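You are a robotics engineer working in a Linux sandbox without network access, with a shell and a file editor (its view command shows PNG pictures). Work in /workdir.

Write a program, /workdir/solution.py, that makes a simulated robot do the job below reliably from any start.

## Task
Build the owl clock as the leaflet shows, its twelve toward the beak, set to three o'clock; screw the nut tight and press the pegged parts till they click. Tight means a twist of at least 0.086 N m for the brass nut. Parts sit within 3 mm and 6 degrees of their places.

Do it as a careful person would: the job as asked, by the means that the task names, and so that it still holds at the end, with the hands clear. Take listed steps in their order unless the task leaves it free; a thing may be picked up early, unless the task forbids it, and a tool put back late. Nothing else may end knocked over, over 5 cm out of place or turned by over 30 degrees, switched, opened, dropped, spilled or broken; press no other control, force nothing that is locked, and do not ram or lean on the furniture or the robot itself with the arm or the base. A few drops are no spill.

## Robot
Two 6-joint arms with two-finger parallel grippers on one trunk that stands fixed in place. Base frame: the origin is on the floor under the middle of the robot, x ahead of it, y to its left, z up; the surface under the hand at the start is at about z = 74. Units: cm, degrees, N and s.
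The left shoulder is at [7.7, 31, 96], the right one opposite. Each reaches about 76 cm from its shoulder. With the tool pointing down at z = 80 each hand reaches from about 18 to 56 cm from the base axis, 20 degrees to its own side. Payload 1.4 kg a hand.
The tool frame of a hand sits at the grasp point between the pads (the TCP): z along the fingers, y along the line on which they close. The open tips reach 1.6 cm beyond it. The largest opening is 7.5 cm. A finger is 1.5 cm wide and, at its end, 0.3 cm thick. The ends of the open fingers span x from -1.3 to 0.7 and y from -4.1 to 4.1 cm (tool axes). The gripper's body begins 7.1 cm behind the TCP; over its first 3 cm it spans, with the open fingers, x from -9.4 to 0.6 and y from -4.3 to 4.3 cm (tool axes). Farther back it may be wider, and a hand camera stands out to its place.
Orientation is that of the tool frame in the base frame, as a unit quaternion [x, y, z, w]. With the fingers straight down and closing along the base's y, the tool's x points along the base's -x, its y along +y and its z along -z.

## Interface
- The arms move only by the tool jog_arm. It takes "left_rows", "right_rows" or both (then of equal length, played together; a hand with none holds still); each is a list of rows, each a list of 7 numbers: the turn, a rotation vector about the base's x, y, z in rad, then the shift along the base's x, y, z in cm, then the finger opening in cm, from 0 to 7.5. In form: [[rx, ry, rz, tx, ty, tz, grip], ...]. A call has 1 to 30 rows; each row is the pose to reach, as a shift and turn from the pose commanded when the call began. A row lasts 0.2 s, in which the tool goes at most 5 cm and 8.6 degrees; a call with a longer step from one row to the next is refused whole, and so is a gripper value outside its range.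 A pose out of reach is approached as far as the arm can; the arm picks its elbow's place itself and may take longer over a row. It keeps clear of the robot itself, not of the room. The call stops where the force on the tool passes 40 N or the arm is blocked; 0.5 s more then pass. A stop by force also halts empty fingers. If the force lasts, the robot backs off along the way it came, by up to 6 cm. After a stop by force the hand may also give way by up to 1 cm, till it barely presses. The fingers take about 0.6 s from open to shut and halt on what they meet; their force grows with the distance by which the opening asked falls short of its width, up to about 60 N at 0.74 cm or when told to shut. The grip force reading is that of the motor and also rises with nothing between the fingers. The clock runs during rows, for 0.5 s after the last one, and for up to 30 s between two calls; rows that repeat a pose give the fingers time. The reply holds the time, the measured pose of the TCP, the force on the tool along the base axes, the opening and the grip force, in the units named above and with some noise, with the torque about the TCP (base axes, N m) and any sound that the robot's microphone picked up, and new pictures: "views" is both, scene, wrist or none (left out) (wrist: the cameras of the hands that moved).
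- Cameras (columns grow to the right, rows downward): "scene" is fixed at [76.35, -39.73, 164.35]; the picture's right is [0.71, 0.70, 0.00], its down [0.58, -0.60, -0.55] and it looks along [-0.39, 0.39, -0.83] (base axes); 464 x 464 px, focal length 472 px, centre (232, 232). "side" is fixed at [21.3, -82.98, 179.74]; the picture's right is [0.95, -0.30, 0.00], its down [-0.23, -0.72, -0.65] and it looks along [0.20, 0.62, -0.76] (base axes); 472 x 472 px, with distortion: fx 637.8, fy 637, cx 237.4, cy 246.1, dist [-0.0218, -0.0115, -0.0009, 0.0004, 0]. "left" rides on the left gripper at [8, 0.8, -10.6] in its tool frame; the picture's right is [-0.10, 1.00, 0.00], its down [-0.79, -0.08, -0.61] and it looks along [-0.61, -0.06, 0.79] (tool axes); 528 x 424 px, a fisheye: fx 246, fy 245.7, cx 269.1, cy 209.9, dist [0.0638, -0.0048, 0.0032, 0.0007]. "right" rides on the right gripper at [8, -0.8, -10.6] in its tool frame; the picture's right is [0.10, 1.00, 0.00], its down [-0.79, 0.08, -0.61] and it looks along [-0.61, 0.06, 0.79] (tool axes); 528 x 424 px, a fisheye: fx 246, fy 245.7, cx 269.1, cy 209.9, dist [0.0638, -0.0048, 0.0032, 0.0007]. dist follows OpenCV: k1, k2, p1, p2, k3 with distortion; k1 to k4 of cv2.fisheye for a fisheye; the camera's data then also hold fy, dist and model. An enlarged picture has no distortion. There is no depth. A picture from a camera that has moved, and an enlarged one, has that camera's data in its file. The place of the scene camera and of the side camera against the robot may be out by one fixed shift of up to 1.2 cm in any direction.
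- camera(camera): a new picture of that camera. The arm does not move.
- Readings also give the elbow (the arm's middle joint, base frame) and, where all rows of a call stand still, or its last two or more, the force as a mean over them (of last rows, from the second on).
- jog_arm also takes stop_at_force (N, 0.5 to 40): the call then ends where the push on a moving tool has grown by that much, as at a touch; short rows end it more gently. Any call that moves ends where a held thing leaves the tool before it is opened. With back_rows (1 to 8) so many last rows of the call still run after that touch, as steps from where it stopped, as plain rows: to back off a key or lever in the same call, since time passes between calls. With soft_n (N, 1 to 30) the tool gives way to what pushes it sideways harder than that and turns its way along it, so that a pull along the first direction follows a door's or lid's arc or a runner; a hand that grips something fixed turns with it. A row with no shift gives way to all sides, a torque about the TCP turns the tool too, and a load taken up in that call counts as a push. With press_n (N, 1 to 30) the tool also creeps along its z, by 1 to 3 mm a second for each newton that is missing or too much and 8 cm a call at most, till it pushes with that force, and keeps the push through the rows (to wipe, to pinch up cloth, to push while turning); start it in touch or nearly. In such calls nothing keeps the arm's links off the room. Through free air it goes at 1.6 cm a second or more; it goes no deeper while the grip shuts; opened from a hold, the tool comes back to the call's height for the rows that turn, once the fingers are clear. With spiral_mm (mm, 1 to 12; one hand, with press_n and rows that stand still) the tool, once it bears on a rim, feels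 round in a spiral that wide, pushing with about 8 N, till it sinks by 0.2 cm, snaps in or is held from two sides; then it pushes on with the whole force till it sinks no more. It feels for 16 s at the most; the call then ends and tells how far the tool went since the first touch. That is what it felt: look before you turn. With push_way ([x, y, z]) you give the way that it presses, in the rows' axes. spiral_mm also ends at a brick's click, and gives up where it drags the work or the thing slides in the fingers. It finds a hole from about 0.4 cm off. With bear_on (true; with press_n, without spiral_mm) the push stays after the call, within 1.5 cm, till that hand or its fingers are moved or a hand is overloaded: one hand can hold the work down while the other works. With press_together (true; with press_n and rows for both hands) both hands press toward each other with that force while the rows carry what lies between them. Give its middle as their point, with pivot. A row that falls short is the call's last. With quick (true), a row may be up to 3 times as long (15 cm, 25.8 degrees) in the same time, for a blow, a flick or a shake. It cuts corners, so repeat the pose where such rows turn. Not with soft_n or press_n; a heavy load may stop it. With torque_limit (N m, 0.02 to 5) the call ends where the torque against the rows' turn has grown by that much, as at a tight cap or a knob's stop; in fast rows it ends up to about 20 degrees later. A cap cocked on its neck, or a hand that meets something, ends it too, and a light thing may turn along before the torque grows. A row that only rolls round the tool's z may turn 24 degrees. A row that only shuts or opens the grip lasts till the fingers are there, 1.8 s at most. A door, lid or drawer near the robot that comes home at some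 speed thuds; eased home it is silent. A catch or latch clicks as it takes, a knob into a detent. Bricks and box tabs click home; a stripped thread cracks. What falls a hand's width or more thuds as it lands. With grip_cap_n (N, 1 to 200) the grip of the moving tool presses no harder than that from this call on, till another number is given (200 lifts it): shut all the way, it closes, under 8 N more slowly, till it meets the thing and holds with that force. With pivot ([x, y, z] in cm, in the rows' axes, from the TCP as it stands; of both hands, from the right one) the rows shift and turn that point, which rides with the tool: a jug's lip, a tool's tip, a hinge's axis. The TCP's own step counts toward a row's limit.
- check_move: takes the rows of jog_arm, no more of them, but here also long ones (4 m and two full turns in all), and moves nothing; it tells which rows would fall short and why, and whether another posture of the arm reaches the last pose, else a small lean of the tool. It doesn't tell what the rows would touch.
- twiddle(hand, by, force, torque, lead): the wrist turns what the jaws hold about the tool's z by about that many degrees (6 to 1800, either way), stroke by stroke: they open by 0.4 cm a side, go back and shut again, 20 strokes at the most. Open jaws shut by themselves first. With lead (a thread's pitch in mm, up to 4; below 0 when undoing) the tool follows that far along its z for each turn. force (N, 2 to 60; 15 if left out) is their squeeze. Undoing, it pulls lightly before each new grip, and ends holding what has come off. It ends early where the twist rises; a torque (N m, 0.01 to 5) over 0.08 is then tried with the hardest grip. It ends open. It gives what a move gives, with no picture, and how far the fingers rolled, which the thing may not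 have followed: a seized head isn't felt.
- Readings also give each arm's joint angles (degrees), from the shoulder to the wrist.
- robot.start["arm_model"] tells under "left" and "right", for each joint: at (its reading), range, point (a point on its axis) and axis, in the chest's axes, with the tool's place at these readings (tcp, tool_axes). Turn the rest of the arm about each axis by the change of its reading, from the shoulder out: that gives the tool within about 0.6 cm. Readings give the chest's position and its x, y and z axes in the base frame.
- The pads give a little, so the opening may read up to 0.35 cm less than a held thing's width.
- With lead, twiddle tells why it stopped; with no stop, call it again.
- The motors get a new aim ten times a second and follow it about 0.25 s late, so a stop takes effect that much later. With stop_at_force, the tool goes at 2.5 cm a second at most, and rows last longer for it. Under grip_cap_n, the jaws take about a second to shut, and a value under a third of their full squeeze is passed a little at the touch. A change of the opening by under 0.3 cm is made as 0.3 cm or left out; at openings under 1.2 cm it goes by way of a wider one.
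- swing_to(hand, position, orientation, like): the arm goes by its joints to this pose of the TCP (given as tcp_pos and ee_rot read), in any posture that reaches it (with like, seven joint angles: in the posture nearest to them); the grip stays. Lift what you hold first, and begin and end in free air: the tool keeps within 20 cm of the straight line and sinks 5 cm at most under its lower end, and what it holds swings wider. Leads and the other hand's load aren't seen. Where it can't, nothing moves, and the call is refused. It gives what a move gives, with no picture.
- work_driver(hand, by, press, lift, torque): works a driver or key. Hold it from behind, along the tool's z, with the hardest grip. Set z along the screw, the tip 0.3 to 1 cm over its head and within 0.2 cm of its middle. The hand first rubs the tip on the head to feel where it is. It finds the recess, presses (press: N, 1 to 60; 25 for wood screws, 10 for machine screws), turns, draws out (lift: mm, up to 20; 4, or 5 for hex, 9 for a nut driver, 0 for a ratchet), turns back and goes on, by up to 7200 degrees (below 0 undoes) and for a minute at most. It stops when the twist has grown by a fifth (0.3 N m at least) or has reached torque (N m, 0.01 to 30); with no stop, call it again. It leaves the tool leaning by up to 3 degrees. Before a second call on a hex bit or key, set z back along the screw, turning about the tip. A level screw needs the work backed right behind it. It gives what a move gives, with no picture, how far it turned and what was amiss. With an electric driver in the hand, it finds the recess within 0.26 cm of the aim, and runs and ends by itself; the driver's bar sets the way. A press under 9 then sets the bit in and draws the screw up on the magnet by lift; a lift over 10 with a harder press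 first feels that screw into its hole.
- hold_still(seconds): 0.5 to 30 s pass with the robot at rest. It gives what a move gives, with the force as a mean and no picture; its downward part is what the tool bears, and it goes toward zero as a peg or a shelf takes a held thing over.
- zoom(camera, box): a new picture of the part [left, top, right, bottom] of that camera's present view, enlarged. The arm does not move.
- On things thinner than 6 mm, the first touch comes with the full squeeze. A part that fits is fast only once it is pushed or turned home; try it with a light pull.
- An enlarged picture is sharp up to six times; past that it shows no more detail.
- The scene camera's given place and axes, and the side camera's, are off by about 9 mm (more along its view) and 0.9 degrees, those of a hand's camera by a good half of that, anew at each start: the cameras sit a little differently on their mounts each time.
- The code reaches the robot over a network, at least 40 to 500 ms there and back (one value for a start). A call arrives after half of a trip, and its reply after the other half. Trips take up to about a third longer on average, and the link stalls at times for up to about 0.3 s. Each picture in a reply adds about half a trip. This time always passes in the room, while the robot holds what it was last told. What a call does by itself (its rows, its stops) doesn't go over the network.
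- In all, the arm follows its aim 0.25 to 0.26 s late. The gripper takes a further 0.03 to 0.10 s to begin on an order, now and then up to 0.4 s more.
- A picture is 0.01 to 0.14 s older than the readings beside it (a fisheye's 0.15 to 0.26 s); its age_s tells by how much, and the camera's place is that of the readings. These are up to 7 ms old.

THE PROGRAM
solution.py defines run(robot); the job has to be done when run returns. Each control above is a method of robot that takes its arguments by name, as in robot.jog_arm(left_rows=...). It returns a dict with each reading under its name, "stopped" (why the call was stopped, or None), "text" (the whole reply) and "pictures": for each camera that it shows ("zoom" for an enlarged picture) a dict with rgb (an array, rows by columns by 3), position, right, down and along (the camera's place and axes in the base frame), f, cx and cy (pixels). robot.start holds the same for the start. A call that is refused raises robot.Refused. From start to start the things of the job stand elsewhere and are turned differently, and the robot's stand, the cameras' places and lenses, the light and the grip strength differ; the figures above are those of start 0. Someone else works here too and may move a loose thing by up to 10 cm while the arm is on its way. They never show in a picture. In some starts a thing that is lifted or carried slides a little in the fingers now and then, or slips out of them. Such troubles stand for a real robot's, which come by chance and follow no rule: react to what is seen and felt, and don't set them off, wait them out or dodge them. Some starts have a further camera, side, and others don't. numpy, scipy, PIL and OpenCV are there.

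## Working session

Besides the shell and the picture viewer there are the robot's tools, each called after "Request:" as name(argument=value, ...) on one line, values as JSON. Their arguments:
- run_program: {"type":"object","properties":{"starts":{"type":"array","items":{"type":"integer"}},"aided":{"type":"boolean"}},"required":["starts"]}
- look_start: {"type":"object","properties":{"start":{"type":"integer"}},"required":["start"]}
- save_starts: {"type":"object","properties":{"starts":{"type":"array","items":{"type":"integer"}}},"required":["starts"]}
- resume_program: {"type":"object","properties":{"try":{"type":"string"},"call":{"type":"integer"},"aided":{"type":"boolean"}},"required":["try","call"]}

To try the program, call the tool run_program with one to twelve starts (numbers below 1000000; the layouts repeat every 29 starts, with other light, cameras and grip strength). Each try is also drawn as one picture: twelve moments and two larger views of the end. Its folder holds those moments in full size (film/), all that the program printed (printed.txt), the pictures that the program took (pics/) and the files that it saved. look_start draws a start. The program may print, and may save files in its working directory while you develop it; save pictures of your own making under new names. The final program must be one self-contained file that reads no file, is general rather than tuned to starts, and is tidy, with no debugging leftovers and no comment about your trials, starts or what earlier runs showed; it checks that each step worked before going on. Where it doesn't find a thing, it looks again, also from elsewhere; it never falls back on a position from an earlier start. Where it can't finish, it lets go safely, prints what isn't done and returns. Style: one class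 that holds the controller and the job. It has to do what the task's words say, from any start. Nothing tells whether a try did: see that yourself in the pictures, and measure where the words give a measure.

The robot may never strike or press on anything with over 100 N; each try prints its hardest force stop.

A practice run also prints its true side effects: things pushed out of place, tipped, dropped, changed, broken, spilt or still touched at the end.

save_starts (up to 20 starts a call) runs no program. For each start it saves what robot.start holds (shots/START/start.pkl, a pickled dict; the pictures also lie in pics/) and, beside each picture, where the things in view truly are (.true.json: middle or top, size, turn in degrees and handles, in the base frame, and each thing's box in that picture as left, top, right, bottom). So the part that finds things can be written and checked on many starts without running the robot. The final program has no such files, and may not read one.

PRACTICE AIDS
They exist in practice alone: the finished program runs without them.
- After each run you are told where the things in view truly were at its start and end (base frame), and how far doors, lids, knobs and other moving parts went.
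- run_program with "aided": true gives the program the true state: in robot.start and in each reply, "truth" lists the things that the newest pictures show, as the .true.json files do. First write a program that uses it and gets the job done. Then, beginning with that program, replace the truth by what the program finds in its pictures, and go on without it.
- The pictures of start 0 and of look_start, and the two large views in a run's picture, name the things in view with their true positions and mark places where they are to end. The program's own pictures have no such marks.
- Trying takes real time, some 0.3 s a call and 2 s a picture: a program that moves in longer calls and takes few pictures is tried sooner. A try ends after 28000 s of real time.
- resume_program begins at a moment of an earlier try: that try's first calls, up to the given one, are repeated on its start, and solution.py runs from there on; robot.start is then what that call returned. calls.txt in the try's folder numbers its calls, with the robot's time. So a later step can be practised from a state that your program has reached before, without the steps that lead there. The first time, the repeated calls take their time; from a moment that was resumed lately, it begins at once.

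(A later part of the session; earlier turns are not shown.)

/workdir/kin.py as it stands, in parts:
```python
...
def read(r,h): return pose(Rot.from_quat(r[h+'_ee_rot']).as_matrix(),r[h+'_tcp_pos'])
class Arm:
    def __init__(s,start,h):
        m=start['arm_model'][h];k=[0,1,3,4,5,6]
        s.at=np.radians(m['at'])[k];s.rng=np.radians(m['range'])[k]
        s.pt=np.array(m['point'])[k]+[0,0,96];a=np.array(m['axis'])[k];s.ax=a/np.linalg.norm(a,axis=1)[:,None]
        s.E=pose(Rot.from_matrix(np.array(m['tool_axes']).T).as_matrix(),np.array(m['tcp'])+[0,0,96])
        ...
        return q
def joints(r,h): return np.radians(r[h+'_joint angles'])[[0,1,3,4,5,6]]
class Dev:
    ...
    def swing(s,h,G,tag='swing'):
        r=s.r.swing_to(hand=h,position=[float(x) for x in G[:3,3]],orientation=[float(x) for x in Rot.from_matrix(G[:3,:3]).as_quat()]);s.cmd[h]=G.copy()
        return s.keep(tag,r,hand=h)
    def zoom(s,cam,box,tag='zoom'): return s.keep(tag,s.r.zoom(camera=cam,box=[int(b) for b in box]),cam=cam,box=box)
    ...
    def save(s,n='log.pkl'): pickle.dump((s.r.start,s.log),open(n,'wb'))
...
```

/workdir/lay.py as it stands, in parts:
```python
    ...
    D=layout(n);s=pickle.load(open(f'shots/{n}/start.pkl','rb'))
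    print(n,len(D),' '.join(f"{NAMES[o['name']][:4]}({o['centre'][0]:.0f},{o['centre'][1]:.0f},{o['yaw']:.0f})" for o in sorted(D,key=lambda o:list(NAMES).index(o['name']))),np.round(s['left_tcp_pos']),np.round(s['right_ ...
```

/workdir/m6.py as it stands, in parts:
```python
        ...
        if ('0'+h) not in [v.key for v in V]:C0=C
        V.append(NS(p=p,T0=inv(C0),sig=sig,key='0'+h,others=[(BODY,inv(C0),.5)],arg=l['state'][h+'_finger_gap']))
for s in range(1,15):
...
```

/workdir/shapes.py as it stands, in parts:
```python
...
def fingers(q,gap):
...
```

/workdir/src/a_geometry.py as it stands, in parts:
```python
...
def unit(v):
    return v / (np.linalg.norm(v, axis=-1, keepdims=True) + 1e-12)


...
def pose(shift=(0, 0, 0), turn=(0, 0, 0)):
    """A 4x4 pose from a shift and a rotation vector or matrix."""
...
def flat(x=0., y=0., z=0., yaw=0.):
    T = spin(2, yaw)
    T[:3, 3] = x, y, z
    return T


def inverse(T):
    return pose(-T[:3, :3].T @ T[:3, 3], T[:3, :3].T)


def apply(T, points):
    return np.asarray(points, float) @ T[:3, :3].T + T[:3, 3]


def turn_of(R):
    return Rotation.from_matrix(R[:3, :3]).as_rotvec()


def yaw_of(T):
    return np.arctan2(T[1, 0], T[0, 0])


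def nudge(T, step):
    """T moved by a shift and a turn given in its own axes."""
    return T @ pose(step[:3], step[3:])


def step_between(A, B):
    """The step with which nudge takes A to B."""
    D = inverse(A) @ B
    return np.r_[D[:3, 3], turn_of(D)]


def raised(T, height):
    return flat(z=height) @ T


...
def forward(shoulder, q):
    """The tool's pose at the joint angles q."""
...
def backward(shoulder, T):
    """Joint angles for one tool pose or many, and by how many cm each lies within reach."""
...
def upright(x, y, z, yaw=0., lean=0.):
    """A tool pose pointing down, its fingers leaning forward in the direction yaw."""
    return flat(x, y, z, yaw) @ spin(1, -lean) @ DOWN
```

```bash
cd /workdir && cat > src/b_models.py <<'E'
# ------------------------------------------------------------------ models of the things

def oval(x, y, a, b=None, n=32):
    t = (np.arange(n) + .5) * 2 * np.pi / n
    k = 2 / (1 + np.cos(np.pi / n))
    return np.c_[x + a * k * np.cos(t), y + (b or a) * k * np.sin(t)]


def circle(radius, n=32):
    return oval(0, 0, radius, n=n)


def box(x, y, a, b=None):
    return np.array([[1, 1], [-1, 1], [-1, -1], [1, -1]]) * [a, b or a] + [x, y]


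def mirrored(*outlines):
    half = np.vstack(outlines)
    return np.vstack([half, half * [-1, 1]])


def stack(outline, *levels):
    """The corners of an outline repeated at some heights; a level (z, k) also scales it by k."""
    outline = np.asarray(outline, float)
    middle = (outline.max(0) + outline.min(0)) / 2
    levels = [level if isinstance(level, tuple) else (level, 1.) for level in levels]
    return np.vstack([np.c_[middle + (outline - middle) * k, np.full(len(outline), z)] for z, k in levels])


def solid(tint, corners, lines='outline', pitch=.15, opaque=True):
    """A convex solid with sample points along its edges.

    lines says which edges show: its 'outline', the rim of its 'top', the mouth of a 'hole', or
    the 'waist' of a recess.
    """
    corners = np.asarray(corners, float)
    hull = ConvexHull(corners)
    normals = hull.equations[:, :3]
    face, corner = np.divmod(np.arange(3 * len(normals)), 3)
    other = hull.neighbors[face, corner]
    sharp = (face < other) & ((normals[face] * normals[other]).sum(1) < .999999)
    face, corner, other = face[sharp], corner[sharp], other[sharp]
    start, end = (corners[hull.simplices[face, (corner + k) % 3]] for k in (1, 2))
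    swap = normals[face, 2] > normals[other, 2]
    lower, upper = np.where(swap, other, face), np.where(swap, face, other)
    counts = np.ceil(np.linalg.norm(end - start, axis=1) / pitch).astype(int).clip(1)
    edge = np.repeat(np.arange(len(counts)), counts)
    share = (np.concatenate([np.arange(n) for n in counts]) + .5) / counts[edge]
    planes = np.unique(hull.equations.round(6), axis=0)
    middle = (corners.max(0) + corners.min(0)) / 2
    return Record(tint=tint, lines=lines, corners=corners, planes=planes, middle=middle,
                  opaque=opaque and lines in ('outline', 'top'),
                  radius=np.linalg.norm(corners - middle, axis=1).max(),
                  points=start[edge] + (end - start)[edge] * share[:, None], along=unit(end - start)[edge],
                  lower=normals[lower][edge], upper=normals[upper][edge])


def hole(tint, outline, z):
    return solid(tint, stack(outline, z - .01, z), 'hole')


def board_model():
    ear = np.vstack([oval(8.2, 17.96, .43, n=16), [[8.82, 12], [4., 15.4]]])
    plates = oval(0, 0, 11.8, 10.5, 64), oval(0, 11, 9.2, 5.8, 48), ear, ear * [-1, 1]
    model = [solid('blue', stack(outline, 0, 1.2), 'top', .5) for outline in plates]
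    walls = [box(0, -2.87, 3.02, .15)]
    pegs = [stack(box(0, 8.3, .34), 1.2, 1.8, (2.1, .8))]
    for side in (-1, 1):
        walls += [box(side * 2.87, 0, .15, 2.72), box(side * 1.97, 2.87, 1.05, .15)]
        pegs += [stack(oval(side * 8.8, y, .28, n=12), 1.2, 1.87, (2.1, .8)) for y in (2.6, -1.2)]
        pegs += [stack(box(side * 3.4, -8.1, .34), 1.2, 1.8, (2.1, .8)),
                 stack(oval(side * 3.6, 11.5, .385, n=12), 1.2, 2.7, (2.9, .8))]
    return (model + [solid('warm', stack(wall, 1.2, 1.83), pitch=.4) for wall in walls]
            + [solid('warm', peg, pitch=.2) for peg in pegs])


def hand_model(tint, widths, lengths, bore):
    blade = mirrored([[widths[0], .5], [widths[1], lengths[0]], [.02, lengths[1]]])
    return [solid(tint, stack(circle(.787), 0, .74, (.8, .93))), solid(tint, stack(blade, 0, .25)),
            hole('light', circle(bore, 12), .8)]


def gripper_model(gap):
    """The two fingers, in the tool's frame."""
    knee = [[.796, 0, -1.222], [.796, .753, -1.222], [-2.398, 0, -1.222], [-2.398, .376, -1.222]]
    tip = [[.779, .009, 1.47], [.779, .279, 1.47], [-.292, .009, 1.508], [-.292, .279, 1.508], [-1.378, 0, .272]]
    root = [[.6, .2, -7], [.864, 3.106, -7], [-7.473, .396, -7], [-3, 3, -7]]
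    return [solid('dark', (np.array(corners) + [0, gap / 2, 0]) * [1, side, 1], pitch=pitch)
            for side in (-1, 1) for corners, pitch in ((tip + knee, .1), (knee + root, .4))]


GRIPPER_BODY = [solid('dark', stack(box(-4.4, 0, 5, 5), -25, -7.1), pitch=9)]

# A part's origin lies under its hole, and its y axis points to the owl's head when it is in place.
MODELS = dict(
    board=board_model(),
    wing=[solid('navy', stack(np.vstack([oval(0, 1.702, 1.794, 2.396), oval(0, -.763, 1.739, 2.871),
                                         oval(0, -5.406, .288, n=12)]), 0, .9), pitch=.25),
          hole('light', oval(0, 1.9, .336, n=12), .9), hole('light', oval(0, -1.9, .336, n=12), .9)],
    foot=[solid('warm', stack(mirrored(oval(.974, .806, .287, n=12), oval(1.484, -.809, .287, n=12)), 0, .9)),
          *[solid('warm', stack(oval(x, -1.197, .588, n=20), 0, .83)) for x in (-1.246, 0, 1.246)],
          hole('light', box(0, 0, .392), .9)],
    beak=[solid('warm', stack(mirrored(oval(1.187, .705, .178, n=12), oval(0, -1.754, .178, n=12)), 0, 1.2)),
          hole('light', box(0, 0, .392), 1.2)],
    eye=[solid('white', stack(circle(2.6, 48), 0, .9), 'top', .2), hole('white', circle(.426, 16), .9)],
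    pupil=[solid('dark', stack(circle(1.193), 0, .92, (1.13, .85), (1.3, .55), (1.4, .1)))],
    movement=[solid('dark', stack(box(0, 0, 2.55), 0, 1.6), pitch=.25),
              solid('white', stack(box(0, 3.25, .77, .7), .3, 1.), 'top'),
              solid('brass', stack(circle(.495, 16), 1.6, 2.66, (2.9, .8)), pitch=.1),
              solid('light', stack(circle(.29, 12), 2.9, 3.65, (3.74, .8)), pitch=.1),
              solid('brass', stack(circle(.176, 12), 3.74, 5.01, (5.2, .6)), pitch=.1)],
    face=[solid('warm', stack(circle(6.104, 64), 0, 1.23, (1.4, .972)), pitch=.4, opaque=False),
          solid('warm', stack(circle(5.507, 64), .382, 1.259), 'waist', .4),
          solid('red', stack([[0, 3.198], [.573, 2.231], [-.573, 2.231]], .382, .39), 'top', .1, opaque=False),
          hole('white', circle(.548, 16), .382), solid(None, stack(circle(6.), 0, .36), pitch=9)],
    nut=[solid('brass', stack(circle(1.203), (0, .941), .578, (.8, .924)))],
    hour=hand_model('dark', (.393, .56), (2.296, 3.474), .299),
    minute=hand_model('red', (.298, .422), (3.784, 4.961), .197),
    cap=[solid('brass', stack(circle(.647), 0, .697, (1.1, .609)), pitch=.1)])
ROUND = ('eye', 'pupil', 'nut', 'cap')


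E
cat > src/c_pictures.py <<'E'
# ------------------------------------------------------------------ pictures

TINTS = dict(
    blue=lambda r, g, b: (b - r) / (r + b + 300) * 4,
    warm=lambda r, g, b: (r - b) / (r + b + 20) * 2,
    brass=lambda r, g, b: (g - b) / (g + b + 20) * 2,
    red=lambda r, g, b: (r - g) / (r + g + 20) * 2,
    navy=lambda r, g, b: -np.log(r + g + 40) * 1.5,
    dark=lambda r, g, b: -np.log(np.maximum(np.maximum(r, g), b) + 20),
    light=lambda r, g, b: np.log(np.maximum(np.maximum(r, g), b) + 20),
    white=lambda r, g, b: np.log(np.minimum(np.minimum(r, g), b) + 20) * 2)


def tone(tint, colours):
    """A measure that is higher on a solid of this tint than beside it."""
    return TINTS[tint](*np.moveaxis(colours, -1, 0))


def fisheye_radius(picture, angle):
    return angle * np.polyval([*picture['dist'][::-1], 1], angle ** 2)


def project(picture, points):
    """The pixels at which points, given in the camera's frame, show."""
    focal = [picture['f'], picture.get('fy', picture['f'])]
    if picture.get('model') == 'fisheye':
        aside = np.linalg.norm(points[..., :2], axis=-1, keepdims=True) + 1e-9
        plane = points[..., :2] / aside * fisheye_radius(picture, np.arctan2(aside, points[..., 2:]))
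    else:
        plane = points[..., :2] / np.maximum(points[..., 2:], 1e-3)
    return plane * focal + [picture['cx'], picture['cy']]


def rays(picture, pixels):
    """The directions in which pixels look, in the camera's frame."""
    plane = (pixels - np.array([picture['cx'], picture['cy']])) / [picture['f'], picture.get('fy', picture['f'])]
    aside = np.linalg.norm(plane, axis=-1, keepdims=True) + 1e-9
    if picture.get('model') == 'fisheye':
        angles = np.linspace(0, 1.7, 400)
        angle = np.interp(aside, fisheye_radius(picture, angles), angles)
    else:
        angle = np.arctan(aside)
    return np.concatenate([plane / aside * np.sin(angle), np.cos(angle)], -1)


def sample(image, pixels):
    pixels = (pixels - .5).astype('f4')
    return cv2.remap(image, pixels[..., 0], pixels[..., 1], cv2.INTER_LINEAR, borderMode=cv2.BORDER_REPLICATE)


def inside(picture, points, border=4):
    pixels = project(picture, points)
    size = np.array(picture['rgb'].shape[1::-1])
    ahead = points[..., 2] > .3 * np.linalg.norm(points, axis=-1)
    return ahead & (pixels > border).all(-1) & (pixels < size - border).all(-1)


def hidden_by(body, eye, points, margin, also_behind=False):
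    """Which lines of sight from the eye to the points pass through a solid grown by the margin."""
    length = np.linalg.norm(points - eye, axis=1)
    way = (points - eye) / length[:, None]
    near = np.linalg.norm(np.cross(way, body.middle - eye), axis=1) < body.radius + 2 * max(margin, 0)
    hidden = np.zeros(len(points), bool)
    if near.any():
        rate = way[near] @ body.planes[:, :3].T
        depth = (margin - body.planes[:, 3] - body.planes[:, :3] @ eye) / np.where(np.abs(rate) < 1e-9, 1e-9, rate)
        enter, leave = np.where(rate < 0, depth, 0).max(1), np.where(rate >= 0, depth, 1e9).min(1)
        hidden[near] = (enter < leave) & (also_behind | (enter < length[near] - 2.5 * max(margin, 0) - .02))
    return hidden


def subset(record, keep):
    return Record(**{name: values[keep] for name, values in vars(record).items()})


def visible_edges(picture, model, T, screens=()):
    """The edge points of a model at T that show past the screens (model, pose, margin).

    All poses are given in the camera's frame.
    """
    eye = inverse(T)[:3, 3]
    parts = []
    for index, body in enumerate(model):
        if body.tint is None:
            continue
        lower, upper = (((eye - body.points) * normal).sum(1) > 0 for normal in (body.lower, body.upper))
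        top = (body.upper[:, 2] > .999) & upper
        recess = body.lines in ('hole', 'waist')
        if body.lines == 'waist':
            shows = top & lower | (body.lower[:, 2] < -.999) & ~lower & ~upper
        else:
            shows = lower != upper if body.lines == 'outline' else top
        keep = np.flatnonzero(shows)
        for other in model:
            if other is not body and other.opaque and len(keep):
                merges = other.tint == body.tint and not recess
                margin = -.02 if recess or other.tint is None else .08
                keep = keep[~hidden_by(other, eye, body.points[keep], margin, merges)]
        outward = (body.lower + body.upper)[keep]
        outward[top[keep] | recess, 2] = 0
        parts.append((body.points[keep], body.along[keep], unit(outward) * (-1 if recess else 1),
                      np.full(len(keep), index)))
    edges = Record(**dict(zip(('points', 'along', 'outward', 'body'), map(np.concatenate, zip(*parts)))))
    keep = inside(picture, apply(T, edges.points))
    for screen, place, margin in screens:
        back = inverse(place)
        points = apply(back @ T, edges.points)
        for body in screen:
            if body.opaque:
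                keep &= ~hidden_by(body, back[:3, 3], points, margin)
    return subset(edges, keep)


def edge_normals(picture, edges, T):
    """The pixels of edge points, and the directions along and out of the edge in the picture."""
    pixels = project(picture, apply(T, edges.points))
    along = unit(project(picture, apply(T, edges.points + .01 * edges.along)) - pixels)
    outward = project(picture, apply(T, edges.points + .01 * edges.outward)) - pixels
    normal = along[:, ::-1] * [1, -1]
    return pixels, along, normal * np.where((outward * normal).sum(1) < 0, -1, 1)[:, None]


def find_edges(picture, model, edges, T, reach):
    """Seeks each edge point across its edge, up to reach pixels: its pixel, normal and clearness."""
    pixels, along, normal = edge_normals(picture, edges, T)
    pad = 8
    offsets = np.arange(-2 * reach - pad, 2 * reach + pad + 1) / 2
    lines = pixels[:, None] + offsets[None, :, None] * normal[:, None]
    colours = sum(sample(picture['smooth'], lines + k * along[:, None]) for k in (-1, 0, 1)) / 3
    tones = np.zeros(colours.shape[:2])
    for index in np.unique(edges.body):
        tones[edges.body == index] = tone(model[index].tint, colours[edges.body == index])
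    drop = tones[:, pad - 3:-pad - 3] - tones[:, pad + 3:-pad + 3]
    best = (drop * np.exp(-.5 * (offsets[pad:-pad] / (.9 * reach)) ** 2)).argmax(1)
    row = np.arange(len(pixels))
    clearness = np.clip(drop[row, best] / .12 - 1, 0, 1)
    change = unit(colours[row, best + pad + 4] - colours[row, best + pad - 4])
    slope = np.maximum((np.gradient(colours, axis=1) * change[:, None]).sum(2), 0) ** 2
    shift = offsets[best + pad]
    for _ in range(3):
        weight = slope * np.exp(-.5 * ((offsets - shift[:, None]) / 1.3) ** 2)
        shift = (weight * offsets).sum(1) / (weight.sum(1) + 1e-9)
    return pixels + shift[:, None] * normal, normal, clearness


def fit_edges(picture, model, guess, spread, screens=(), start=None, reaches=(10, 6, 4, 3)):
    """Fits a model's pose to a picture; spread is the covariance of the step from the guess.

    Returns the pose, the step, what the picture alone tells of it (information and evidence),
    and the share of the edge points that lie on an edge.
    """
    prior = np.linalg.inv(spread)
    step = np.zeros(6) if start is None else step_between(guess, start)
    for reach in reaches:
        T = nudge(guess, step)
        edges = visible_edges(picture, model, T, screens)
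        if len(edges.body) < 8:
            return Record(pose=T, step=step, score=0., count=0, edges=edges, good=np.zeros(len(edges.body), bool))
        found, normal, clearness = find_edges(picture, model, edges, T, reach)
        misses = [((project(picture, apply(nudge(guess, step + change), edges.points)) - found) * normal).sum(1)
                  for change in np.vstack([np.zeros(6), 1e-4 * np.eye(6)])]
        miss, slope = misses[0], (np.array(misses[1:]) - misses[0]).T / 1e-4
        noise = np.hypot(.4, .012 * picture['f'] / np.linalg.norm(apply(T, edges.points), axis=1))
        change = np.zeros(6)
        for blur in np.geomspace(.7 * reach, max(.3, reach / 7), 6):
            scale = np.maximum(blur, 1.3 * noise)
            weight = clearness / (1 + ((miss + slope @ change) / scale) ** 2) ** 2
            weight = weight * min(1., 40 / max(weight.sum(), 1e-9)) / (noise * scale / 1.3)
            information = slope.T @ (slope * weight[:, None])
            change = -np.linalg.solve(information + prior, slope.T @ (weight * miss) + prior @ step)
        step = step + change
    good = (np.abs(miss + slope @ change) < 2.4 * noise) & (clearness > .5)
    return Record(pose=nudge(guess, step), step=step, information=information, evidence=(information + prior) @ step,
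                  score=good.mean(), count=good.sum(), edges=edges, good=good)


def search_plane(picture, model, guess, span, turns=(0.,), screens=()):
    """The pose, shifted by up to span in the guess's own plane and turned, whose edges stand out most."""
    size = picture['f'] / np.linalg.norm(guess[:3, 3])
    pitch = max(span / 14, 1 / size)
    gap = max(1.3, pitch * size)
    blurred = cv2.GaussianBlur(picture['smooth'], (0, 0), gap / 2)
    tones = {tint: tone(tint, blurred) for tint in {body.tint for body in model} - {None}}
    line = np.arange(-span, span + pitch / 2, pitch)
    shifts = np.array([(x, y, 0) for x in line for y in line])
    best = -1., guess
    for turn in turns:
        T = guess @ flat(yaw=turn)
        edges = visible_edges(picture, model, T, screens)
        edges = subset(edges, slice(None, None, 1 + len(edges.body) // 120))
        if len(edges.body) < 8:
            continue
        normal = gap * edge_normals(picture, edges, T)[2]
        pixels = project(picture, apply(T, edges.points) + (shifts @ guess[:3, :3].T)[:, None])
        contrast = np.zeros(len(shifts))
        for index in np.unique(edges.body):
            own, image = edges.body == index, tones[model[index].tint]
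            drop = sample(image, pixels[:, own] - normal[own]) - sample(image, pixels[:, own] + normal[own])
            contrast += np.clip(drop / .3, -.7, 1).sum(1) / len(own)
        if contrast.max() > best[0]:
            best = contrast.max(), guess @ flat(*shifts[contrast.argmax()], turn)
    return best


E
```

```text
(no output)
```

```bash
cd /workdir && cat > src/d_controller.py <<'E'
# ------------------------------------------------------------------ the controller and the job

# An arm's errors: of its base, joint zeros, sag, backlash, the tool's seat, and a rest that wanders.
BASE, ZERO, SAG, BACKLASH, SEAT, WANDER = (slice(6 * k, 6 * k + 6) for k in range(6))
ARM_SPREAD = np.r_[.7, .7, .9, np.array([.8, 1.2, .8, 1, 1, 1, 2, 2, 1.5, .01, .05, .08, .3, .3, .01,
                                         .15, .1, .06, .1, .12, .06]) * DEG,
                   .3, .3, .3, np.array([.5, .5, 4, .05, .05, .06, .1, .08, .08]) * DEG]
ARM_USUAL = np.r_[np.zeros(15), np.array([.4, .3, 0, -.2, -.1, 0, -.03, -.13, -.02]) * DEG, np.zeros(12)]
FRICTION = np.array([.5, 1.8, 1.25, 1., .8, .8]) * DEG


class OwlClockBuilder:
    """Finds the parts, carries each to its place on the board and makes it fast."""

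    def __init__(self, robot):
        self.robot = robot
        self.reply = robot.start
        self.state = np.tile(ARM_USUAL, 2)
        self.spread = np.diag(np.tile(ARM_SPREAD, 2) ** 2)
        self.arms = [self.describe_arm(index, hand) for index, hand in enumerate(HANDS)]
        self.things = []
        self.board = None

    # -------------------------------------------------------------- where the arms are

    def describe_arm(self, index, hand):
        start = self.robot.start
        model = start['arm_model'][hand]
        chest = np.subtract(start[hand + '_tcp_pos'], model['tcp'])
        shoulder = chest + [*model['point'][0][:2], model['point'][1][2]]
        joints = [0, 1, 3, 4, 5, 6]
        q = np.array(model['at'])[joints] * DEG
        tool = forward(shoulder, q)
        mount = inverse(tool) @ self.camera_reading(start['pictures'][hand])
        return Record(hand=hand, shoulder=shoulder, limits=np.array(model['range'])[joints] * DEG,
                      errors=np.arange(36) + 36 * index, q=q, aim=tool, pull=np.zeros(6),
                      friction=np.array([FRICTION, -FRICTION]), given_mount=mount, mount=mount,
                      gap=start[hand + '_finger_gap'], grip=start[hand + '_finger_gap'], holds=None)

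    @staticmethod
    def camera_reading(picture):
        axes = np.array([picture['right'], picture['down'], picture['along']]).T
        return pose(picture['position'], Rotation.from_matrix(axes).as_matrix())

    def tool(self, arm, q=None, pull=None, state=None):
        """Where the fingers truly are at the readings q, while the motors pull the ways given."""
        q = arm.q if q is None else q
        pull = arm.pull if pull is None else pull
        errors = (self.state if state is None else state)[arm.errors]
        pitch = np.cumsum(q[1:4]) - [0, ELBOW_BEND, 0]
        moments = np.array([7.5, 5, 1.4]) * np.sin(pitch)
        load = np.r_[0, np.cumsum(moments[::-1])[::-1], .6 * np.cos(q[4]) * np.cos(pitch[2]), 0]
        bent = q + errors[ZERO] + errors[SAG] * load + errors[BACKLASH] * pull + errors[WANDER]
        return nudge(nudge(pose(arm.shoulder), errors[BASE]) @ forward((0, 0, 0), bent), errors[SEAT])

    def camera(self, arm, state=None):
        return self.tool(arm, state=state) @ arm.mount

    def joints_for(self, arm, T, pull=np.zeros(6)):
        """The readings at which the fingers truly are at T."""
        q = backward(arm.shoulder, T)[0]
        for _ in range(3):
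            q = backward(arm.shoulder, T @ inverse(self.tool(arm, q, pull)) @ forward(arm.shoulder, q))[0]
        return q

    def note_joints(self, arm, q):
        keep = np.exp(-np.abs(q - arm.q).sum() / (40 * DEG))
        wander = arm.errors[WANDER]
        self.state[wander] *= keep
        self.spread[wander] *= keep
        self.spread[:, wander] *= keep
        self.spread[wander, wander] += (1 - keep ** 2) * ARM_SPREAD[WANDER] ** 2
        arm.q = q
        arm.pull = np.tanh((backward(arm.shoulder, arm.aim)[0] - q) / (.3 * DEG))

    def note(self, reply):
        """Takes in the readings of a reply; the TCP's place sharpens the rounded joint angles."""
        self.reply = reply
        for arm in self.arms:
            q = np.array(reply[arm.hand + '_joint angles'])[[0, 1, 3, 4, 5, 6]] * DEG
            places = np.array([forward(arm.shoulder, q + change)[:3, 3]
                               for change in np.vstack([np.zeros(6), 1e-4 * np.eye(6)])])
            slope = (places[1:] - places[0]).T / 1e-4
            miss = reply[arm.hand + '_tcp_pos'] - places[0]
            self.note_joints(arm, q + slope.T @ np.linalg.solve(slope @ slope.T + 100 * np.eye(3), miss))
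            arm.gap = reply[arm.hand + '_finger_gap']
        return reply

    # -------------------------------------------------------------- moving

    def play(self, arm, aims, **options):
        """Commands the poses one a row, with rows put in where a step is too long."""
        rows = []
        for before, aim in zip([arm.aim] + aims, aims):
            step = step_between(before, aim)
            count = int(max(np.linalg.norm(step[:3]) / 4.8, np.linalg.norm(step[3:]) / (8.3 * DEG))) + 1
            rows += [nudge(before, step * k / count) for k in range(1, count + 1)]
        for first in range(0, len(rows), 30):
            batch = rows[first:first + 30]
            numbers = [[*turn_of(aim @ inverse(arm.aim)), *(aim - arm.aim)[:3, 3], arm.grip] for aim in batch]
            reply = self.robot.jog_arm(**{arm.hand + '_rows': np.array(numbers).tolist()}, **options)
            arm.aim = batch[-1]
            self.note(reply)
            if reply['stopped']:
                break
        return reply

    def glide(self, arm, path, speed=3.5, crawl=.3, hold=0, **options):
        """Follows a path of joint angles smoothly, each motor leading by its joint's friction."""
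        path = np.array([arm.q, *path])
        places = np.array([forward(arm.shoulder, q)[:3, 3] for q in path])
        lengths = np.maximum(np.linalg.norm(np.diff(places, axis=0), axis=1),
                             np.linalg.norm(np.diff(path, axis=0), axis=1) / (2.5 * DEG))
        marks = np.r_[0, np.cumsum(lengths + 1e-6)]
        left, pace, ticks = 0., crawl, []
        while left < marks[-1]:
            ticks.append(marks[-1] - left)
            left += min(pace, speed, 1.2 + np.sqrt(1.2 * (marks[-1] - left)))
            pace *= 1.6
        lead = backward(arm.shoulder, arm.aim)[0] - arm.q
        rest, aims = arm.q, []
        for tick in ticks[::-1]:
            q = np.array([np.interp(tick, marks, column) for column in path.T])
            moving = np.abs(q - rest) > .08 * DEG
            lead = np.where(moving, np.where(q > rest, *arm.friction), lead + rest - q)
            rest = np.where(moving, q, rest)
            aims.append(forward(arm.shoulder, q + lead))
            lead = lead + q - rest
        return self.play(arm, aims + aims[-1:] * hold, **options)

    def line(self, arm, start, end):
        """Joint angles along the straight line between two true poses."""
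        step = step_between(start, end)
        count = int(max(np.linalg.norm(step[:3]) / 2, np.linalg.norm(step[3:]) / (8 * DEG))) + 1
        return [self.joints_for(arm, nudge(start, step * k / count)) for k in range(1, count + 1)]

    def travel(self, arm, goal, height, **options):
        """Rises to the height, swings over by the joints and comes down to the goal."""
        start = self.tool(arm)
        first, last = (raised(T, max(0, height - T[2, 3])) for T in (start, goal))
        path = self.line(arm, start, first)
        q0, q1 = path[-1], self.joints_for(arm, last)
        for share in np.linspace(0, 1, int(np.abs(q1 - q0).max() / (6 * DEG)) + 2)[1:]:
            T = self.tool(arm, q0 + share * (q1 - q0))
            path.append(self.joints_for(arm, raised(T, first[2, 3] + share * (last - first)[2, 3] - T[2, 3])))
        return self.glide(arm, path + self.line(arm, last, goal), **options)

    def set_grip(self, arm, opening, **options):
        arm.grip = float(np.clip(opening, 0, 7.5))
        return self.play(arm, [arm.aim], **options)

    # -------------------------------------------------------------- where the things are

    def add_thing(self, kind, place):
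        thing = Record(kind=kind, model=MODELS[kind], slots=len(self.state) + np.arange(3),
                       on=None, z=TABLE, in_hand=None, done=False)
        self.state = np.r_[self.state, np.zeros(3)]
        self.spread = np.pad(self.spread, (0, 3))
        self.things.append(thing)
        self.put(thing, place)
        return thing

    def put(self, thing, place, on=None, spread=1.):
        """Takes the thing to lie level at this place, known to spread cm, on the table or on a thing."""
        local = place if on is None else inverse(self.place(on)) @ place
        thing.on, thing.z = on, local[2, 3]
        self.state[thing.slots] = local[0, 3], local[1, 3], yaw_of(local)
        self.spread[thing.slots] = self.spread[:, thing.slots] = 0
        self.loosen(thing, spread)

    def loosen(self, thing, spread):
        turn = 1e-3 if thing.kind in ROUND else spread / (8 if thing.kind == 'board' else 3)
        self.spread[thing.slots, thing.slots] += np.array([spread, spread, turn]) ** 2

    def place(self, thing, state=None):
        for arm in self.arms:
            if arm.holds is thing:
                return self.tool(arm, state=state) @ thing.in_hand
        x, y, yaw = (self.state if state is None else state)[thing.slots]
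        local = flat(x, y, thing.z, yaw)
        return local if thing.on is None else self.place(thing.on, state) @ local

    def snap(self, arm, points=None):
        """A picture by the hand's camera, enlarged on the world points if some are given."""
        if points is None:
            picture = self.robot.camera(camera=arm.hand)['pictures'][arm.hand]
        else:
            lens = self.robot.start['pictures'][arm.hand]
            size = np.array(lens['rgb'].shape[1::-1])
            pixels = np.clip(project(lens, apply(inverse(self.camera(arm)), points)), 0, size)
            half = np.clip(np.ptp(pixels, axis=0).max() / 2, 44, 150)
            middle = np.clip((pixels.max(0) + pixels.min(0)) / 2, half + 1, size - half - 1)
            corners = [int(v) for v in np.r_[middle - half, middle + half]]
            picture = self.robot.zoom(camera=arm.hand, box=corners)['pictures']['zoom']
        self.note_joints(arm, backward(arm.shoulder, self.camera_reading(picture) @ inverse(arm.given_mount))[0])
        return dict(picture, smooth=cv2.GaussianBlur(picture['rgb'].astype('f4'), (0, 0), .7))

    def bounds(self, thing, margin):
        """World points round a thing, that far outside it."""
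        corners = np.vstack([body.corners for body in thing.model])
        return apply(self.place(thing), (corners[:, None] + margin * np.c_[circle(1, 8), np.zeros(8)]).reshape(-1, 3))

    def screens(self, arm, seen):
        """What may hide a thing from the arm's camera, with poses in the camera's frame."""
        back, hand = inverse(self.camera(arm)), inverse(arm.mount)
        near = [thing for thing in self.things if thing not in (seen, self.board) and arm.holds is not seen
                and np.linalg.norm((self.place(thing) - self.place(seen))[:2, 3]) < 25]
        return ([(gripper_model(arm.gap), hand, .1), (GRIPPER_BODY, hand, .3)]
                + [(thing.model, back @ self.place(thing), .4 if thing.kind == 'face' else .12) for thing in near])

    def measure(self, arm, picture, thing, span=0., turns=(0.,), least=.5):
        """Fits a lying thing in a picture and, if the fit is good, updates the filter with it."""
        guess = inverse(self.camera(arm)) @ self.place(thing)
        slots = np.concatenate([arm.errors, thing.slots] + ([thing.on.slots] if thing.on else []))
        slope = np.zeros((6, len(self.state)))
        for slot in slots:
            state = self.state.copy()
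            state[slot] += 1e-4
            slope[:, slot] = step_between(guess, inverse(self.camera(arm, state)) @ self.place(thing, state)) / 1e-4
        large = thing.kind == 'board'
        depth = np.r_[inverse(guess)[:3, 3], 0, 0, 0] * (.001 if large else .006)
        floor = np.outer(depth, depth) + np.diag(np.r_[[.012] * 3, [(.06 if large else .6) * DEG] * 3] ** 2)
        screens = self.screens(arm, thing)
        start, loose = None, slope @ self.spread @ slope.T + floor
        if span:
            start = search_plane(picture, thing.model, guess, span, turns, screens)[1]
        loose += np.diag([.3 + span, .3 + span, .02, .001, .001, 1e-3 if thing.kind in ROUND else .1 + max(turns)]) ** 2
        rough = np.sqrt(loose[2, 2]) > .3
        fit = fit_edges(picture, thing.model, guess, loose, screens, start,
                        (24, 16, 10, 6, 4, 3) if rough and large else (10, 6, 4, 3))
        if fit.score < least or fit.count < 14:
            return None
        for _ in range(2):
            expected = slope @ self.spread @ slope.T + floor
            weights = np.linalg.inv(expected)
            narrowed = np.linalg.inv(fit.information + weights)
            step = narrowed @ fit.evidence
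            fit.surprise = step @ weights @ step + (step - fit.step) @ fit.information @ (step - fit.step)
            if fit.surprise < 30:
                break
            self.loosen(thing, .3 + span)
        else:
            return None
        gain = self.spread @ slope.T @ weights
        self.state += gain @ step
        self.spread -= gain @ (expected - narrowed) @ gain.T
        self.spread = (self.spread + self.spread.T) / 2
        return fit

    def measure_held(self, arm, picture, spread):
        """Fits the held part in a picture; spread gives its freedom along and about the tool's axes."""
        thing = arm.holds
        to_part = np.kron(np.eye(2), thing.in_hand[:3, :3].T)
        freedom = to_part @ np.diag(np.square(spread)) @ to_part.T
        if thing.kind in ROUND:
            freedom[5] = freedom[:, 5] = 0
        fit = fit_edges(picture, thing.model, inverse(arm.mount) @ thing.in_hand, freedom + 1e-8 * np.eye(6),
                        self.screens(arm, thing), reaches=(16, 10, 6, 4, 3))
        if fit.score < .5 or fit.count < 14:
            return None
        thing.in_hand = arm.mount @ fit.pose
        return fit

    def calibrate_camera(self, arm):
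        """Finds how the camera sits on the hand from pictures of the fingers."""
        given = inverse(arm.given_mount)
        spread = np.diag([.5, .5, .5, .007, .007, .007]) ** 2
        information, evidence, start = np.linalg.inv(spread), np.zeros(6), None
        for opening in (7.5, 4.5, 2):
            self.set_grip(arm, opening)
            model = gripper_model(arm.gap)
            picture = self.snap(arm, None if start is None else apply(self.tool(arm), stack(circle(arm.gap / 2 + 2), 0)))
            fit = fit_edges(picture, model, given, spread, [(GRIPPER_BODY, given, .5)], start,
                            (25, 16, 10, 6, 4, 3) if start is None else (10, 6, 4, 3))
            if fit.score > .5:
                information, evidence = information + fit.information, evidence + fit.evidence
                start = nudge(given, np.linalg.solve(information, evidence))
                arm.mount = inverse(start)
        self.set_grip(arm, 7.5)
E
cat > dev.py <<'E'
"""development wrapper: concatenates src/*.py, logs calls and fits"""
import glob,os,pickle,sys,time
import numpy as np
from PIL import Image
np.set_printoptions(precision=3,suppress=True,linewidth=170)
def source(): return ''.join(open(f).read() for f in sorted(glob.glob('/workdir/src/*.py')))
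import linecache
_s=source();linecache.cache['owl']=(len(_s),None,_s.splitlines(True),'owl')
exec(compile(_s,'owl','exec'),globals())
NAMES={'owl wing':'wing','owl foot':'foot','owl beak':'beak','eye disc':'eye','owl pupil':'pupil','clock movement':'movement','clock face':'face','brass nut':'nut','centre cap':'cap','hour hand':'hour','minute hand':'minute','owl board':'board'}
MID=dict(wing=-.8,foot=-.35,beak=-.5,movement=.7,hour=1.38,minute=2.17,board=3.95)
def truepose(t):
    k=NAMES[t['name']];return flat(t['centre'][0],t['centre'][1],t['foot_top_z'][0],(t['yaw']-(90 if k=='hour' else 0))*DEG)@flat(0,-MID.get(k,0))
def six(T): return np.r_[T[:3,3],turn_of(T)/DEG].round(2)
def drawfit(picture,fit,crop=True,size=400):
    im=picture['rgb'].copy();u=project(picture,apply(fit.pose,fit.edges.points));k=1.
    if crop and len(u):
        c=(u.max(0)+u.min(0))/2;s=max(40,np.ptp(u,axis=0).max()/2*1.25+10);k=size/(2*s)
        im=cv2.warpAffine(im,np.array([[k,0,-(c[0]-s)*k+(k-1)/2],[0,k,-(c[1]-s)*k+(k-1)/2]]),(size,size),flags=cv2.INTER_CUBIC);u=(u-c+s)*k
    for p,g in zip(u,fit.good):cv2.circle(im,(int(p[0]),int(p[1])),1,(0,255,0) if g else (255,0,255),-1)
    return im
class Tap:
    """counts calls; keeps last truth"""
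    def __init__(s,r):s._r=r;s.start=r.start;s.Refused=r.Refused;s.n=0;s.truth=r.start.get('truth');s.log=[]
    def __getattr__(s,name):
        def f(**k):
            r=getattr(s._r,name)(**k);s.n+=1
            if r.get('truth'):s.truth=r['truth']
            s.log.append((name,k,{a:b for a,b in r.items() if a!='pictures'}))
            return r
        return f
    def __getstate__(s):return {}
    def __setstate__(s,d):pass
FITS=[None];SAVE=[True];TAP=[None]
_fit=fit_edges
def fit_edges(picture,model,*a,**k):
    f=_fit(picture,model,*a,**k);FITS[0]=f
    if SAVE[0] and TAP[0]:
        kind=next((n for n,m in MODELS.items() if m is model),'fingers');os.makedirs('fits',exist_ok=True)
        Image.fromarray(drawfit(picture,f)).save(f'fits/{TAP[0].n:04d}_{kind}.jpg',quality=88)
    return f
def tap(robot):TAP[0]=Tap(robot);return TAP[0]
def checkpoint(job,name):
    d={k:v for k,v in vars(job).items() if k not in('robot','reply')};pickle.dump((d,job.robot.start,job.robot.n),open(name+'.pkl','wb'));print('checkpoint',name,'call',job.robot.n)
def restore(cls,robot,path):
    d,start,n=pickle.load(open(path,'rb'));job=cls.__new__(cls);vars(job).update(d);job.robot=tap(robot);job.reply=robot.start;job.robot.start=start;job.robot.n=n
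    for t in job.things:t.model=MODELS[t.kind]
    return job
E
cat > solution.py <<'E'
import sys
sys.path.insert(0,'/workdir')
from dev import *
def run(robot):
    j=OwlClockBuilder(tap(robot));L,R=j.arms;rng=np.random.default_rng(0)
    for t in robot.start['truth']:j.add_thing(NAMES[t['name']],truepose(t)@flat(z=74-t['foot_top_z'][0]))
    j.board=B=[t for t in j.things if t.kind=='board'][0]
    for arm,other in((R,L),(L,R)):
        s=1 if arm is L else -1
        j.travel(arm,upright(36,s*35,92),92);j.calibrate_camera(arm);print(arm.hand,'mount',six(inverse(arm.given_mount)@arm.mount),FITS[0].score)
        c=j.place(B)@flat(0,4)
        for dx,dy,z,yaw,lean in[(0,0,90,0,0),(-2,3,84,-50,0),(-2,-3,84,50,0),(2,0,86,0,20),(-4,-4,82,-100,0),(-4,4,88,90,-8),(-6,0,81,10,8)]:
            az=np.arctan2(c[1,3]-s*30,c[0,3]-6)
            G=upright(c[0,3]+dx,c[1,3]+dy,z,az+yaw*DEG,lean*DEG)
            if backward(arm.shoulder,G)[1]<1:continue
            j.travel(arm,G,86,hold=1);e=six(inverse(G)@j.tool(arm));T0=j.tool(arm)
            f=j.measure(arm,j.snap(arm),B,span=2.5 if z==90 else 0)
            print('arrive',e,'fix',six(inverse(T0)@j.tool(arm)),(round(f.score,2),f.count,round(f.surprise,1)) if f else ('FAIL',FITS[0].score))
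        print(np.round(j.state[arm.errors].reshape(6,6)/DEG,2),j.state[arm.errors][[0,1,2,24,25,26]])
        j.travel(arm,upright(28,s*45,95),92)
    checkpoint(j,'cal')
    # repeatability of an approach
    G=upright(45,14,81,-20*DEG,5*DEG);j.travel(L,raised(G,2),86);q0=j.joints_for(L,G)
    for crawl,speed,back in((.3,3,3),(.15,.5,3),(.6,.6,3),(1.,1.,4),(.15,.3,2)):
        E=[]
        for k in range(8):
            q=j.joints_for(L,flat(*rng.uniform(-.2,.2,3))@G);side=np.array([1,1,1,-1,1,1])
            j.glide(L,[q-side*back*DEG]);j.glide(L,[q],speed=speed,crawl=crawl,hold=1)
            E.append(np.r_[(L.q-q)/DEG,(forward(L.shoulder,L.q)-forward(L.shoulder,q))[:3,3]])
        E=np.array(E);print(crawl,speed,back,'mean',E.mean(0).round(2),'std',E.std(0).round(3))
    for depth in(.2,.4,.6,.8,1.2):
      for speed in(.15,.6):
        j.glide(L,[q0-side*3*DEG]);j.glide(L,[q0],speed=.6,crawl=.6,hold=1);T=forward(L.shoulder,L.q);q=L.q
        j.play(L,[raised(L.aim,-z) for z in np.arange(depth,0,-speed)[::-1]]);print(depth,speed,(forward(L.shoulder,L.q)-T)[:3,3].round(2),((L.q-q)/DEG).round(2))
E
python3 -c "import dev"
```

```text
(no output)
```

Request:
run_program(starts=[0], aided=true)

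```text
start 0: the program ran to its end; ended at 597 s after 186 calls; force stops 8, the hardest at 57 N; side effects: none; picture: runs/009_start0/film.png
truly, at the start (base frame, cm): owl board middle [42.3, 11.5, 75.4], turned -82.0 degrees; clock face middle [35.6, 58.2, 74.7], turned -36.0 degrees; eye disc middle [43.1, -7.9, 74.4], turned 108.0 degrees; eye disc middle [34.0, -17.5, 74.4], turned -165.0 degrees; clock movement middle [32.5, 40.9, 76.6], turned -1.0 degrees; brass nut middle [41.3, 44.9, 74.4], turned 159.0 degrees; hour hand middle [64.0, 26.0, 74.4], turned -113.0 degrees; minute hand middle [41.4, 31.7, 74.4], turned 53.0 degrees; centre cap middle [53.8, 44.8, 74.5], turned -7.0 degrees; owl wing middle [54.6, -8.1, 74.4], turned -112.0 degrees; owl pupil middle [64.0, -11.4, 74.7], turned 104.0 degrees; owl foot middle [60.0, -19.7, 74.5], turned 34.0 degrees; owl wing middle [46.9, -17.6, 74.4], turned -60.0 degrees; owl pupil middle [63.0, 5.2, 74.7], turned -121.0 degrees; owl foot middle [53.1, -27.2, 74.5], turned -144.0 degrees; owl beak middle [38.1, -36.2, 74.6], turned 2.0 degrees
truly, at the end (base frame, cm): owl board middle [43.0, 11.1, 75.4], turned -82.0 degrees; clock face middle [35.6, 58.2, 74.7], turned -36.0 degrees; eye disc middle [43.1, -7.9, 74.4], turned 108.0 degrees; eye disc middle [34.0, -17.5, 74.4], turned -165.0 degrees; clock movement middle [32.5, 40.9, 76.6], turned -1.0 degrees; brass nut middle [41.3, 44.9, 74.4], turned 159.0 degrees; hour hand middle [64.0, 26.0, 74.4], turned -113.0 degrees; minute hand middle [41.4, 31.7, 74.4], turned 53.0 degrees; centre cap middle [53.8, 44.8, 74.5], turned -7.0 degrees; owl wing middle [54.6, -8.1, 74.4], turned -112.0 degrees; owl pupil middle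 [64.0, -11.4, 74.7], turned 104.0 degrees; owl foot middle [60.0, -19.7, 74.5], turned 34.0 degrees; owl wing middle [46.9, -17.6, 74.4], turned -60.0 degrees; owl pupil middle [63.0, 5.2, 74.7], turned -121.0 degrees; owl foot middle [53.1, -27.2, 74.5], turned -144.0 degrees; owl beak middle [38.1, -36.2, 74.6], turned 2.0 degrees
0.4   0.21] fix [ 0.19 -0.08  0.07  0.2   0.2  -0.51] (np.float64(0.91), np.int64(456), np.float64(1.3))
arrive [ 0.36  0.07  0.35 -0.33  0.25  0.12] fix [-0.24 -0.01  0.07 -0.21  0.07 -0.35] (np.float64(0.94), np.int64(497), np.float64(3.7))
arrive [0.38 0.08 0.15 0.02 0.65 0.29] fix [ 0.37 -0.5   0.04  0.24  0.13 -1.52] (np.float64(0.95), np.int64(422), np.float64(4.5))
arrive [  4.44   0.26  -3.92 -10.84  -5.58 -62.19] fix [ 0.24 -0.15  0.08  0.05  0.29  0.05] (np.float64(0.97), np.int64(490), np.float64(2.6))
arrive [ -3.09  -0.38  -6.18  -9.07  -6.91 -47.27] fix [ 0.04  0.04 -0.03  0.14  0.45  0.06] (np.float64(0.97), np.int64(461), np.float64(20.1))
arrive [  -2.47    7.66   -6.    -21.14   16.53 -120.67] fix [-0.23 -0.17  0.04  0.33 -0.31 -0.31] (np.float64(0.95), np.int64(449), np.float64(13.6))
[[11.22 -5.63 -8.8   0.23 -0.6  -0.22]
 [ 0.43 -0.1   0.52  1.9   0.9   0.55]
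 [ 0.    0.02  0.05  0.53  0.34  0.  ]
 [-0.14 -0.11 -0.04  0.02 -0.03 -0.05]
 [-3.8  -9.11 -7.64 -0.13 -0.03 -4.31]
 [-0.01  0.02  0.   -0.08  0.02  0.02]] [ 0.196 -0.098 -0.154 -0.066 -0.159 -0.133]
checkpoint cal call 37
0.3 3 3 mean [-13.13 -24.64  37.02 -14.08  11.29  77.62  -5.37  10.25   1.76] std [ 2.623  4.445  8.35  19.198  7.221 31.7    1.624  1.998  1.722]
0.15 0.5 3 mean [ -9.01 -20.6   38.33 -19.86   7.15  46.86  -7.39   7.55  -0.8 ] std [ 6.328  5.262 10.226  8.863  3.293 26.179  6.378  3.545  1.452]
0.6 0.6 3 mean [ -0.84 -13.75  27.17 -15.32   6.12  20.    -5.94   3.22  -1.31] std [0.093 0.207 0.379 0.278 0.095 0.104 0.084 0.037 0.052]
1.0 1.0 4 mean [ -0.83 -17.29  36.9  -21.06   7.05  27.4   -8.94   4.08  -2.62] std [0.426 3.595 9.802 5.983 1.565 8.559 2.99  0.92  1.313]
0.15 0.3 2 mean [  1.26 -11.91  28.61 -11.8    9.3    9.85  -8.76   4.77  -2.58] std [0.077 1.619 4.28  2.6   1.968 1.978 1.397 1.024 0.49 ]
0.2 0.15 [ 0.02 -0.   -0.1 ] [-0.01  0.29 -0.21  0.09  0.   -0.  ]
0.2 0.6 [-0.14  0.08 -0.12] [-0.02  0.23 -0.04  0.29  0.01 -0.  ]
0.4 0.15 [-0.18  0.01 -0.34] [ 0.15  0.57 -0.01  0.01  0.12 -0.01]
0.4 0.6 [ 0.06 -0.   -0.02] [-0.11  0.03  0.02 -0.2  -0.3  -0.6 ]
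0.6 0.15 [-0.05  0.02 -0.09] [-0.11  0.29 -0.19  0.22 -0.29 -0.3 ]
0.6 0.6 [-0.04  0.02 -0.07] [-0.02  0.2  -0.09  0.11 -0.09 -0.2 ]
0.8 0.15 [ 0.06 -0.02 -0.06] [-0.01  0.4  -0.46  0.33 -0.09 -0.3 ]
0.8 0.6 [-0.05  0.05 -0.08] [-0.04  0.43 -0.4   0.48  0.02 -0.  ]
1.2 0.15 [-0.05 -0.03 -0.17] [ 0.07  0.5  -0.22  0.07 -0.04  0.01]
1.2 0.6 [-0.08  0.04 -0.17] [-0.01  1.04 -0.83  0.85  0.   -0.  ]
```

```bash
cd /workdir && head -22 runs/009_start0/printed.txt | cut -c1-200; sed -n 20,45p runs/009_start0/calls.txt
```

```text
right mount [0. 0. 0. 0. 0. 0.] 0.14942528735632185
arrive [-17.06 -32.88 -35.34  52.14 116.77 -31.76] fix [ -20.48    7.04  -27.31   16.86 -101.32  -18.53] (np.float64(0.6), np.int64(367), np.float64(2.2))
[[  0.32  12.13 -27.26  -0.15  -0.11   0.19]
 [ -0.29  -0.03  -0.26  -1.9   -0.8    0.07]
 [  0.    -0.    -0.01   0.42   0.3    0.  ]
 [ -0.19  -0.1    0.    -0.03  -0.13  -0.02]
 [ -1.9    1.27   2.99   0.08  -0.07  -0.81]
 [ -0.    -0.    -0.    -0.    -0.     0.  ]] [ 0.006  0.212 -0.476 -0.033  0.022  0.052]
left mount [-0.17  0.03 -0.21 -0.09  0.26 -0.11] 0.9841269841269841
arrive [-0.11  0.03  0.1  -0.03 -0.11  0.  ] fix [ 0.3   0.05 -0.04 -1.43  2.21 -1.76] (np.float64(0.97), np.int64(561), np.float64(2.2))
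arrive [ 0.17 -0.19  0.48  0.39  0.4   0.21] fix [ 0.19 -0.08  0.07  0.2   0.2  -0.51] (np.float64(0.91), np.int64(456), np.float64(1.3))
arrive [ 0.36  0.07  0.35 -0.33  0.25  0.12] fix [-0.24 -0.01  0.07 -0.21  0.07 -0.35] (np.float64(0.94), np.int64(497), np.float64(3.7))
arrive [0.38 0.08 0.15 0.02 0.65 0.29] fix [ 0.37 -0.5   0.04  0.24  0.13 -1.52] (np.float64(0.95), np.int64(422), np.float64(4.5))
arrive [  4.44   0.26  -3.92 -10.84  -5.58 -62.19] fix [ 0.24 -0.15  0.08  0.05  0.29  0.05] (np.float64(0.97), np.int64(490), np.float64(2.6))
arrive [ -3.09  -0.38  -6.18  -9.07  -6.91 -47.27] fix [ 0.04  0.04 -0.03  0.14  0.45  0.06] (np.float64(0.97), np.int64(461), np.float64(20.1))
arrive [  -2.47    7.66   -6.    -21.14   16.53 -120.67] fix [-0.23 -0.17  0.04  0.33 -0.31 -0.31] (np.float64(0.95), np.int64(449), np.float64(13.6))
[[11.22 -5.63 -8.8   0.23 -0.6  -0.22]
 [ 0.43 -0.1   0.52  1.9   0.9   0.55]
 [ 0.    0.02  0.05  0.53  0.34  0.  ]
 [-0.14 -0.11 -0.04  0.02 -0.03 -0.05]
 [-3.8  -9.11 -7.64 -0.13 -0.03 -4.31]
 [-0.01  0.02  0.   -0.08  0.02  0.02]] [ 0.196 -0.098 -0.154 -0.066 -0.159 -0.133]
20 22.7 s jog_arm
21 22.9 s camera
22 26.8 s jog_arm
23 27.0 s camera
24 33.4 s jog_arm
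25 33.6 s camera
26 37.4 s jog_arm
27 37.6 s camera
28 40.6 s jog_arm
29 40.8 s camera
30 47.8 s jog_arm
31 48.9 s jog_arm
32 49.1 s camera
33 50.3 s jog_arm
34 52.4 s jog_arm
35 52.6 s camera
36 54.0 s jog_arm
37 56.5 s jog_arm
38 58.1 s jog_arm
39 59.6 s jog_arm
40 60.7 s jog_arm
41 63.9 s jog_arm
42 65.8 s jog_arm
43 66.7 s jog_arm
44 70.4 s jog_arm
45 72.8 s jog_arm
```

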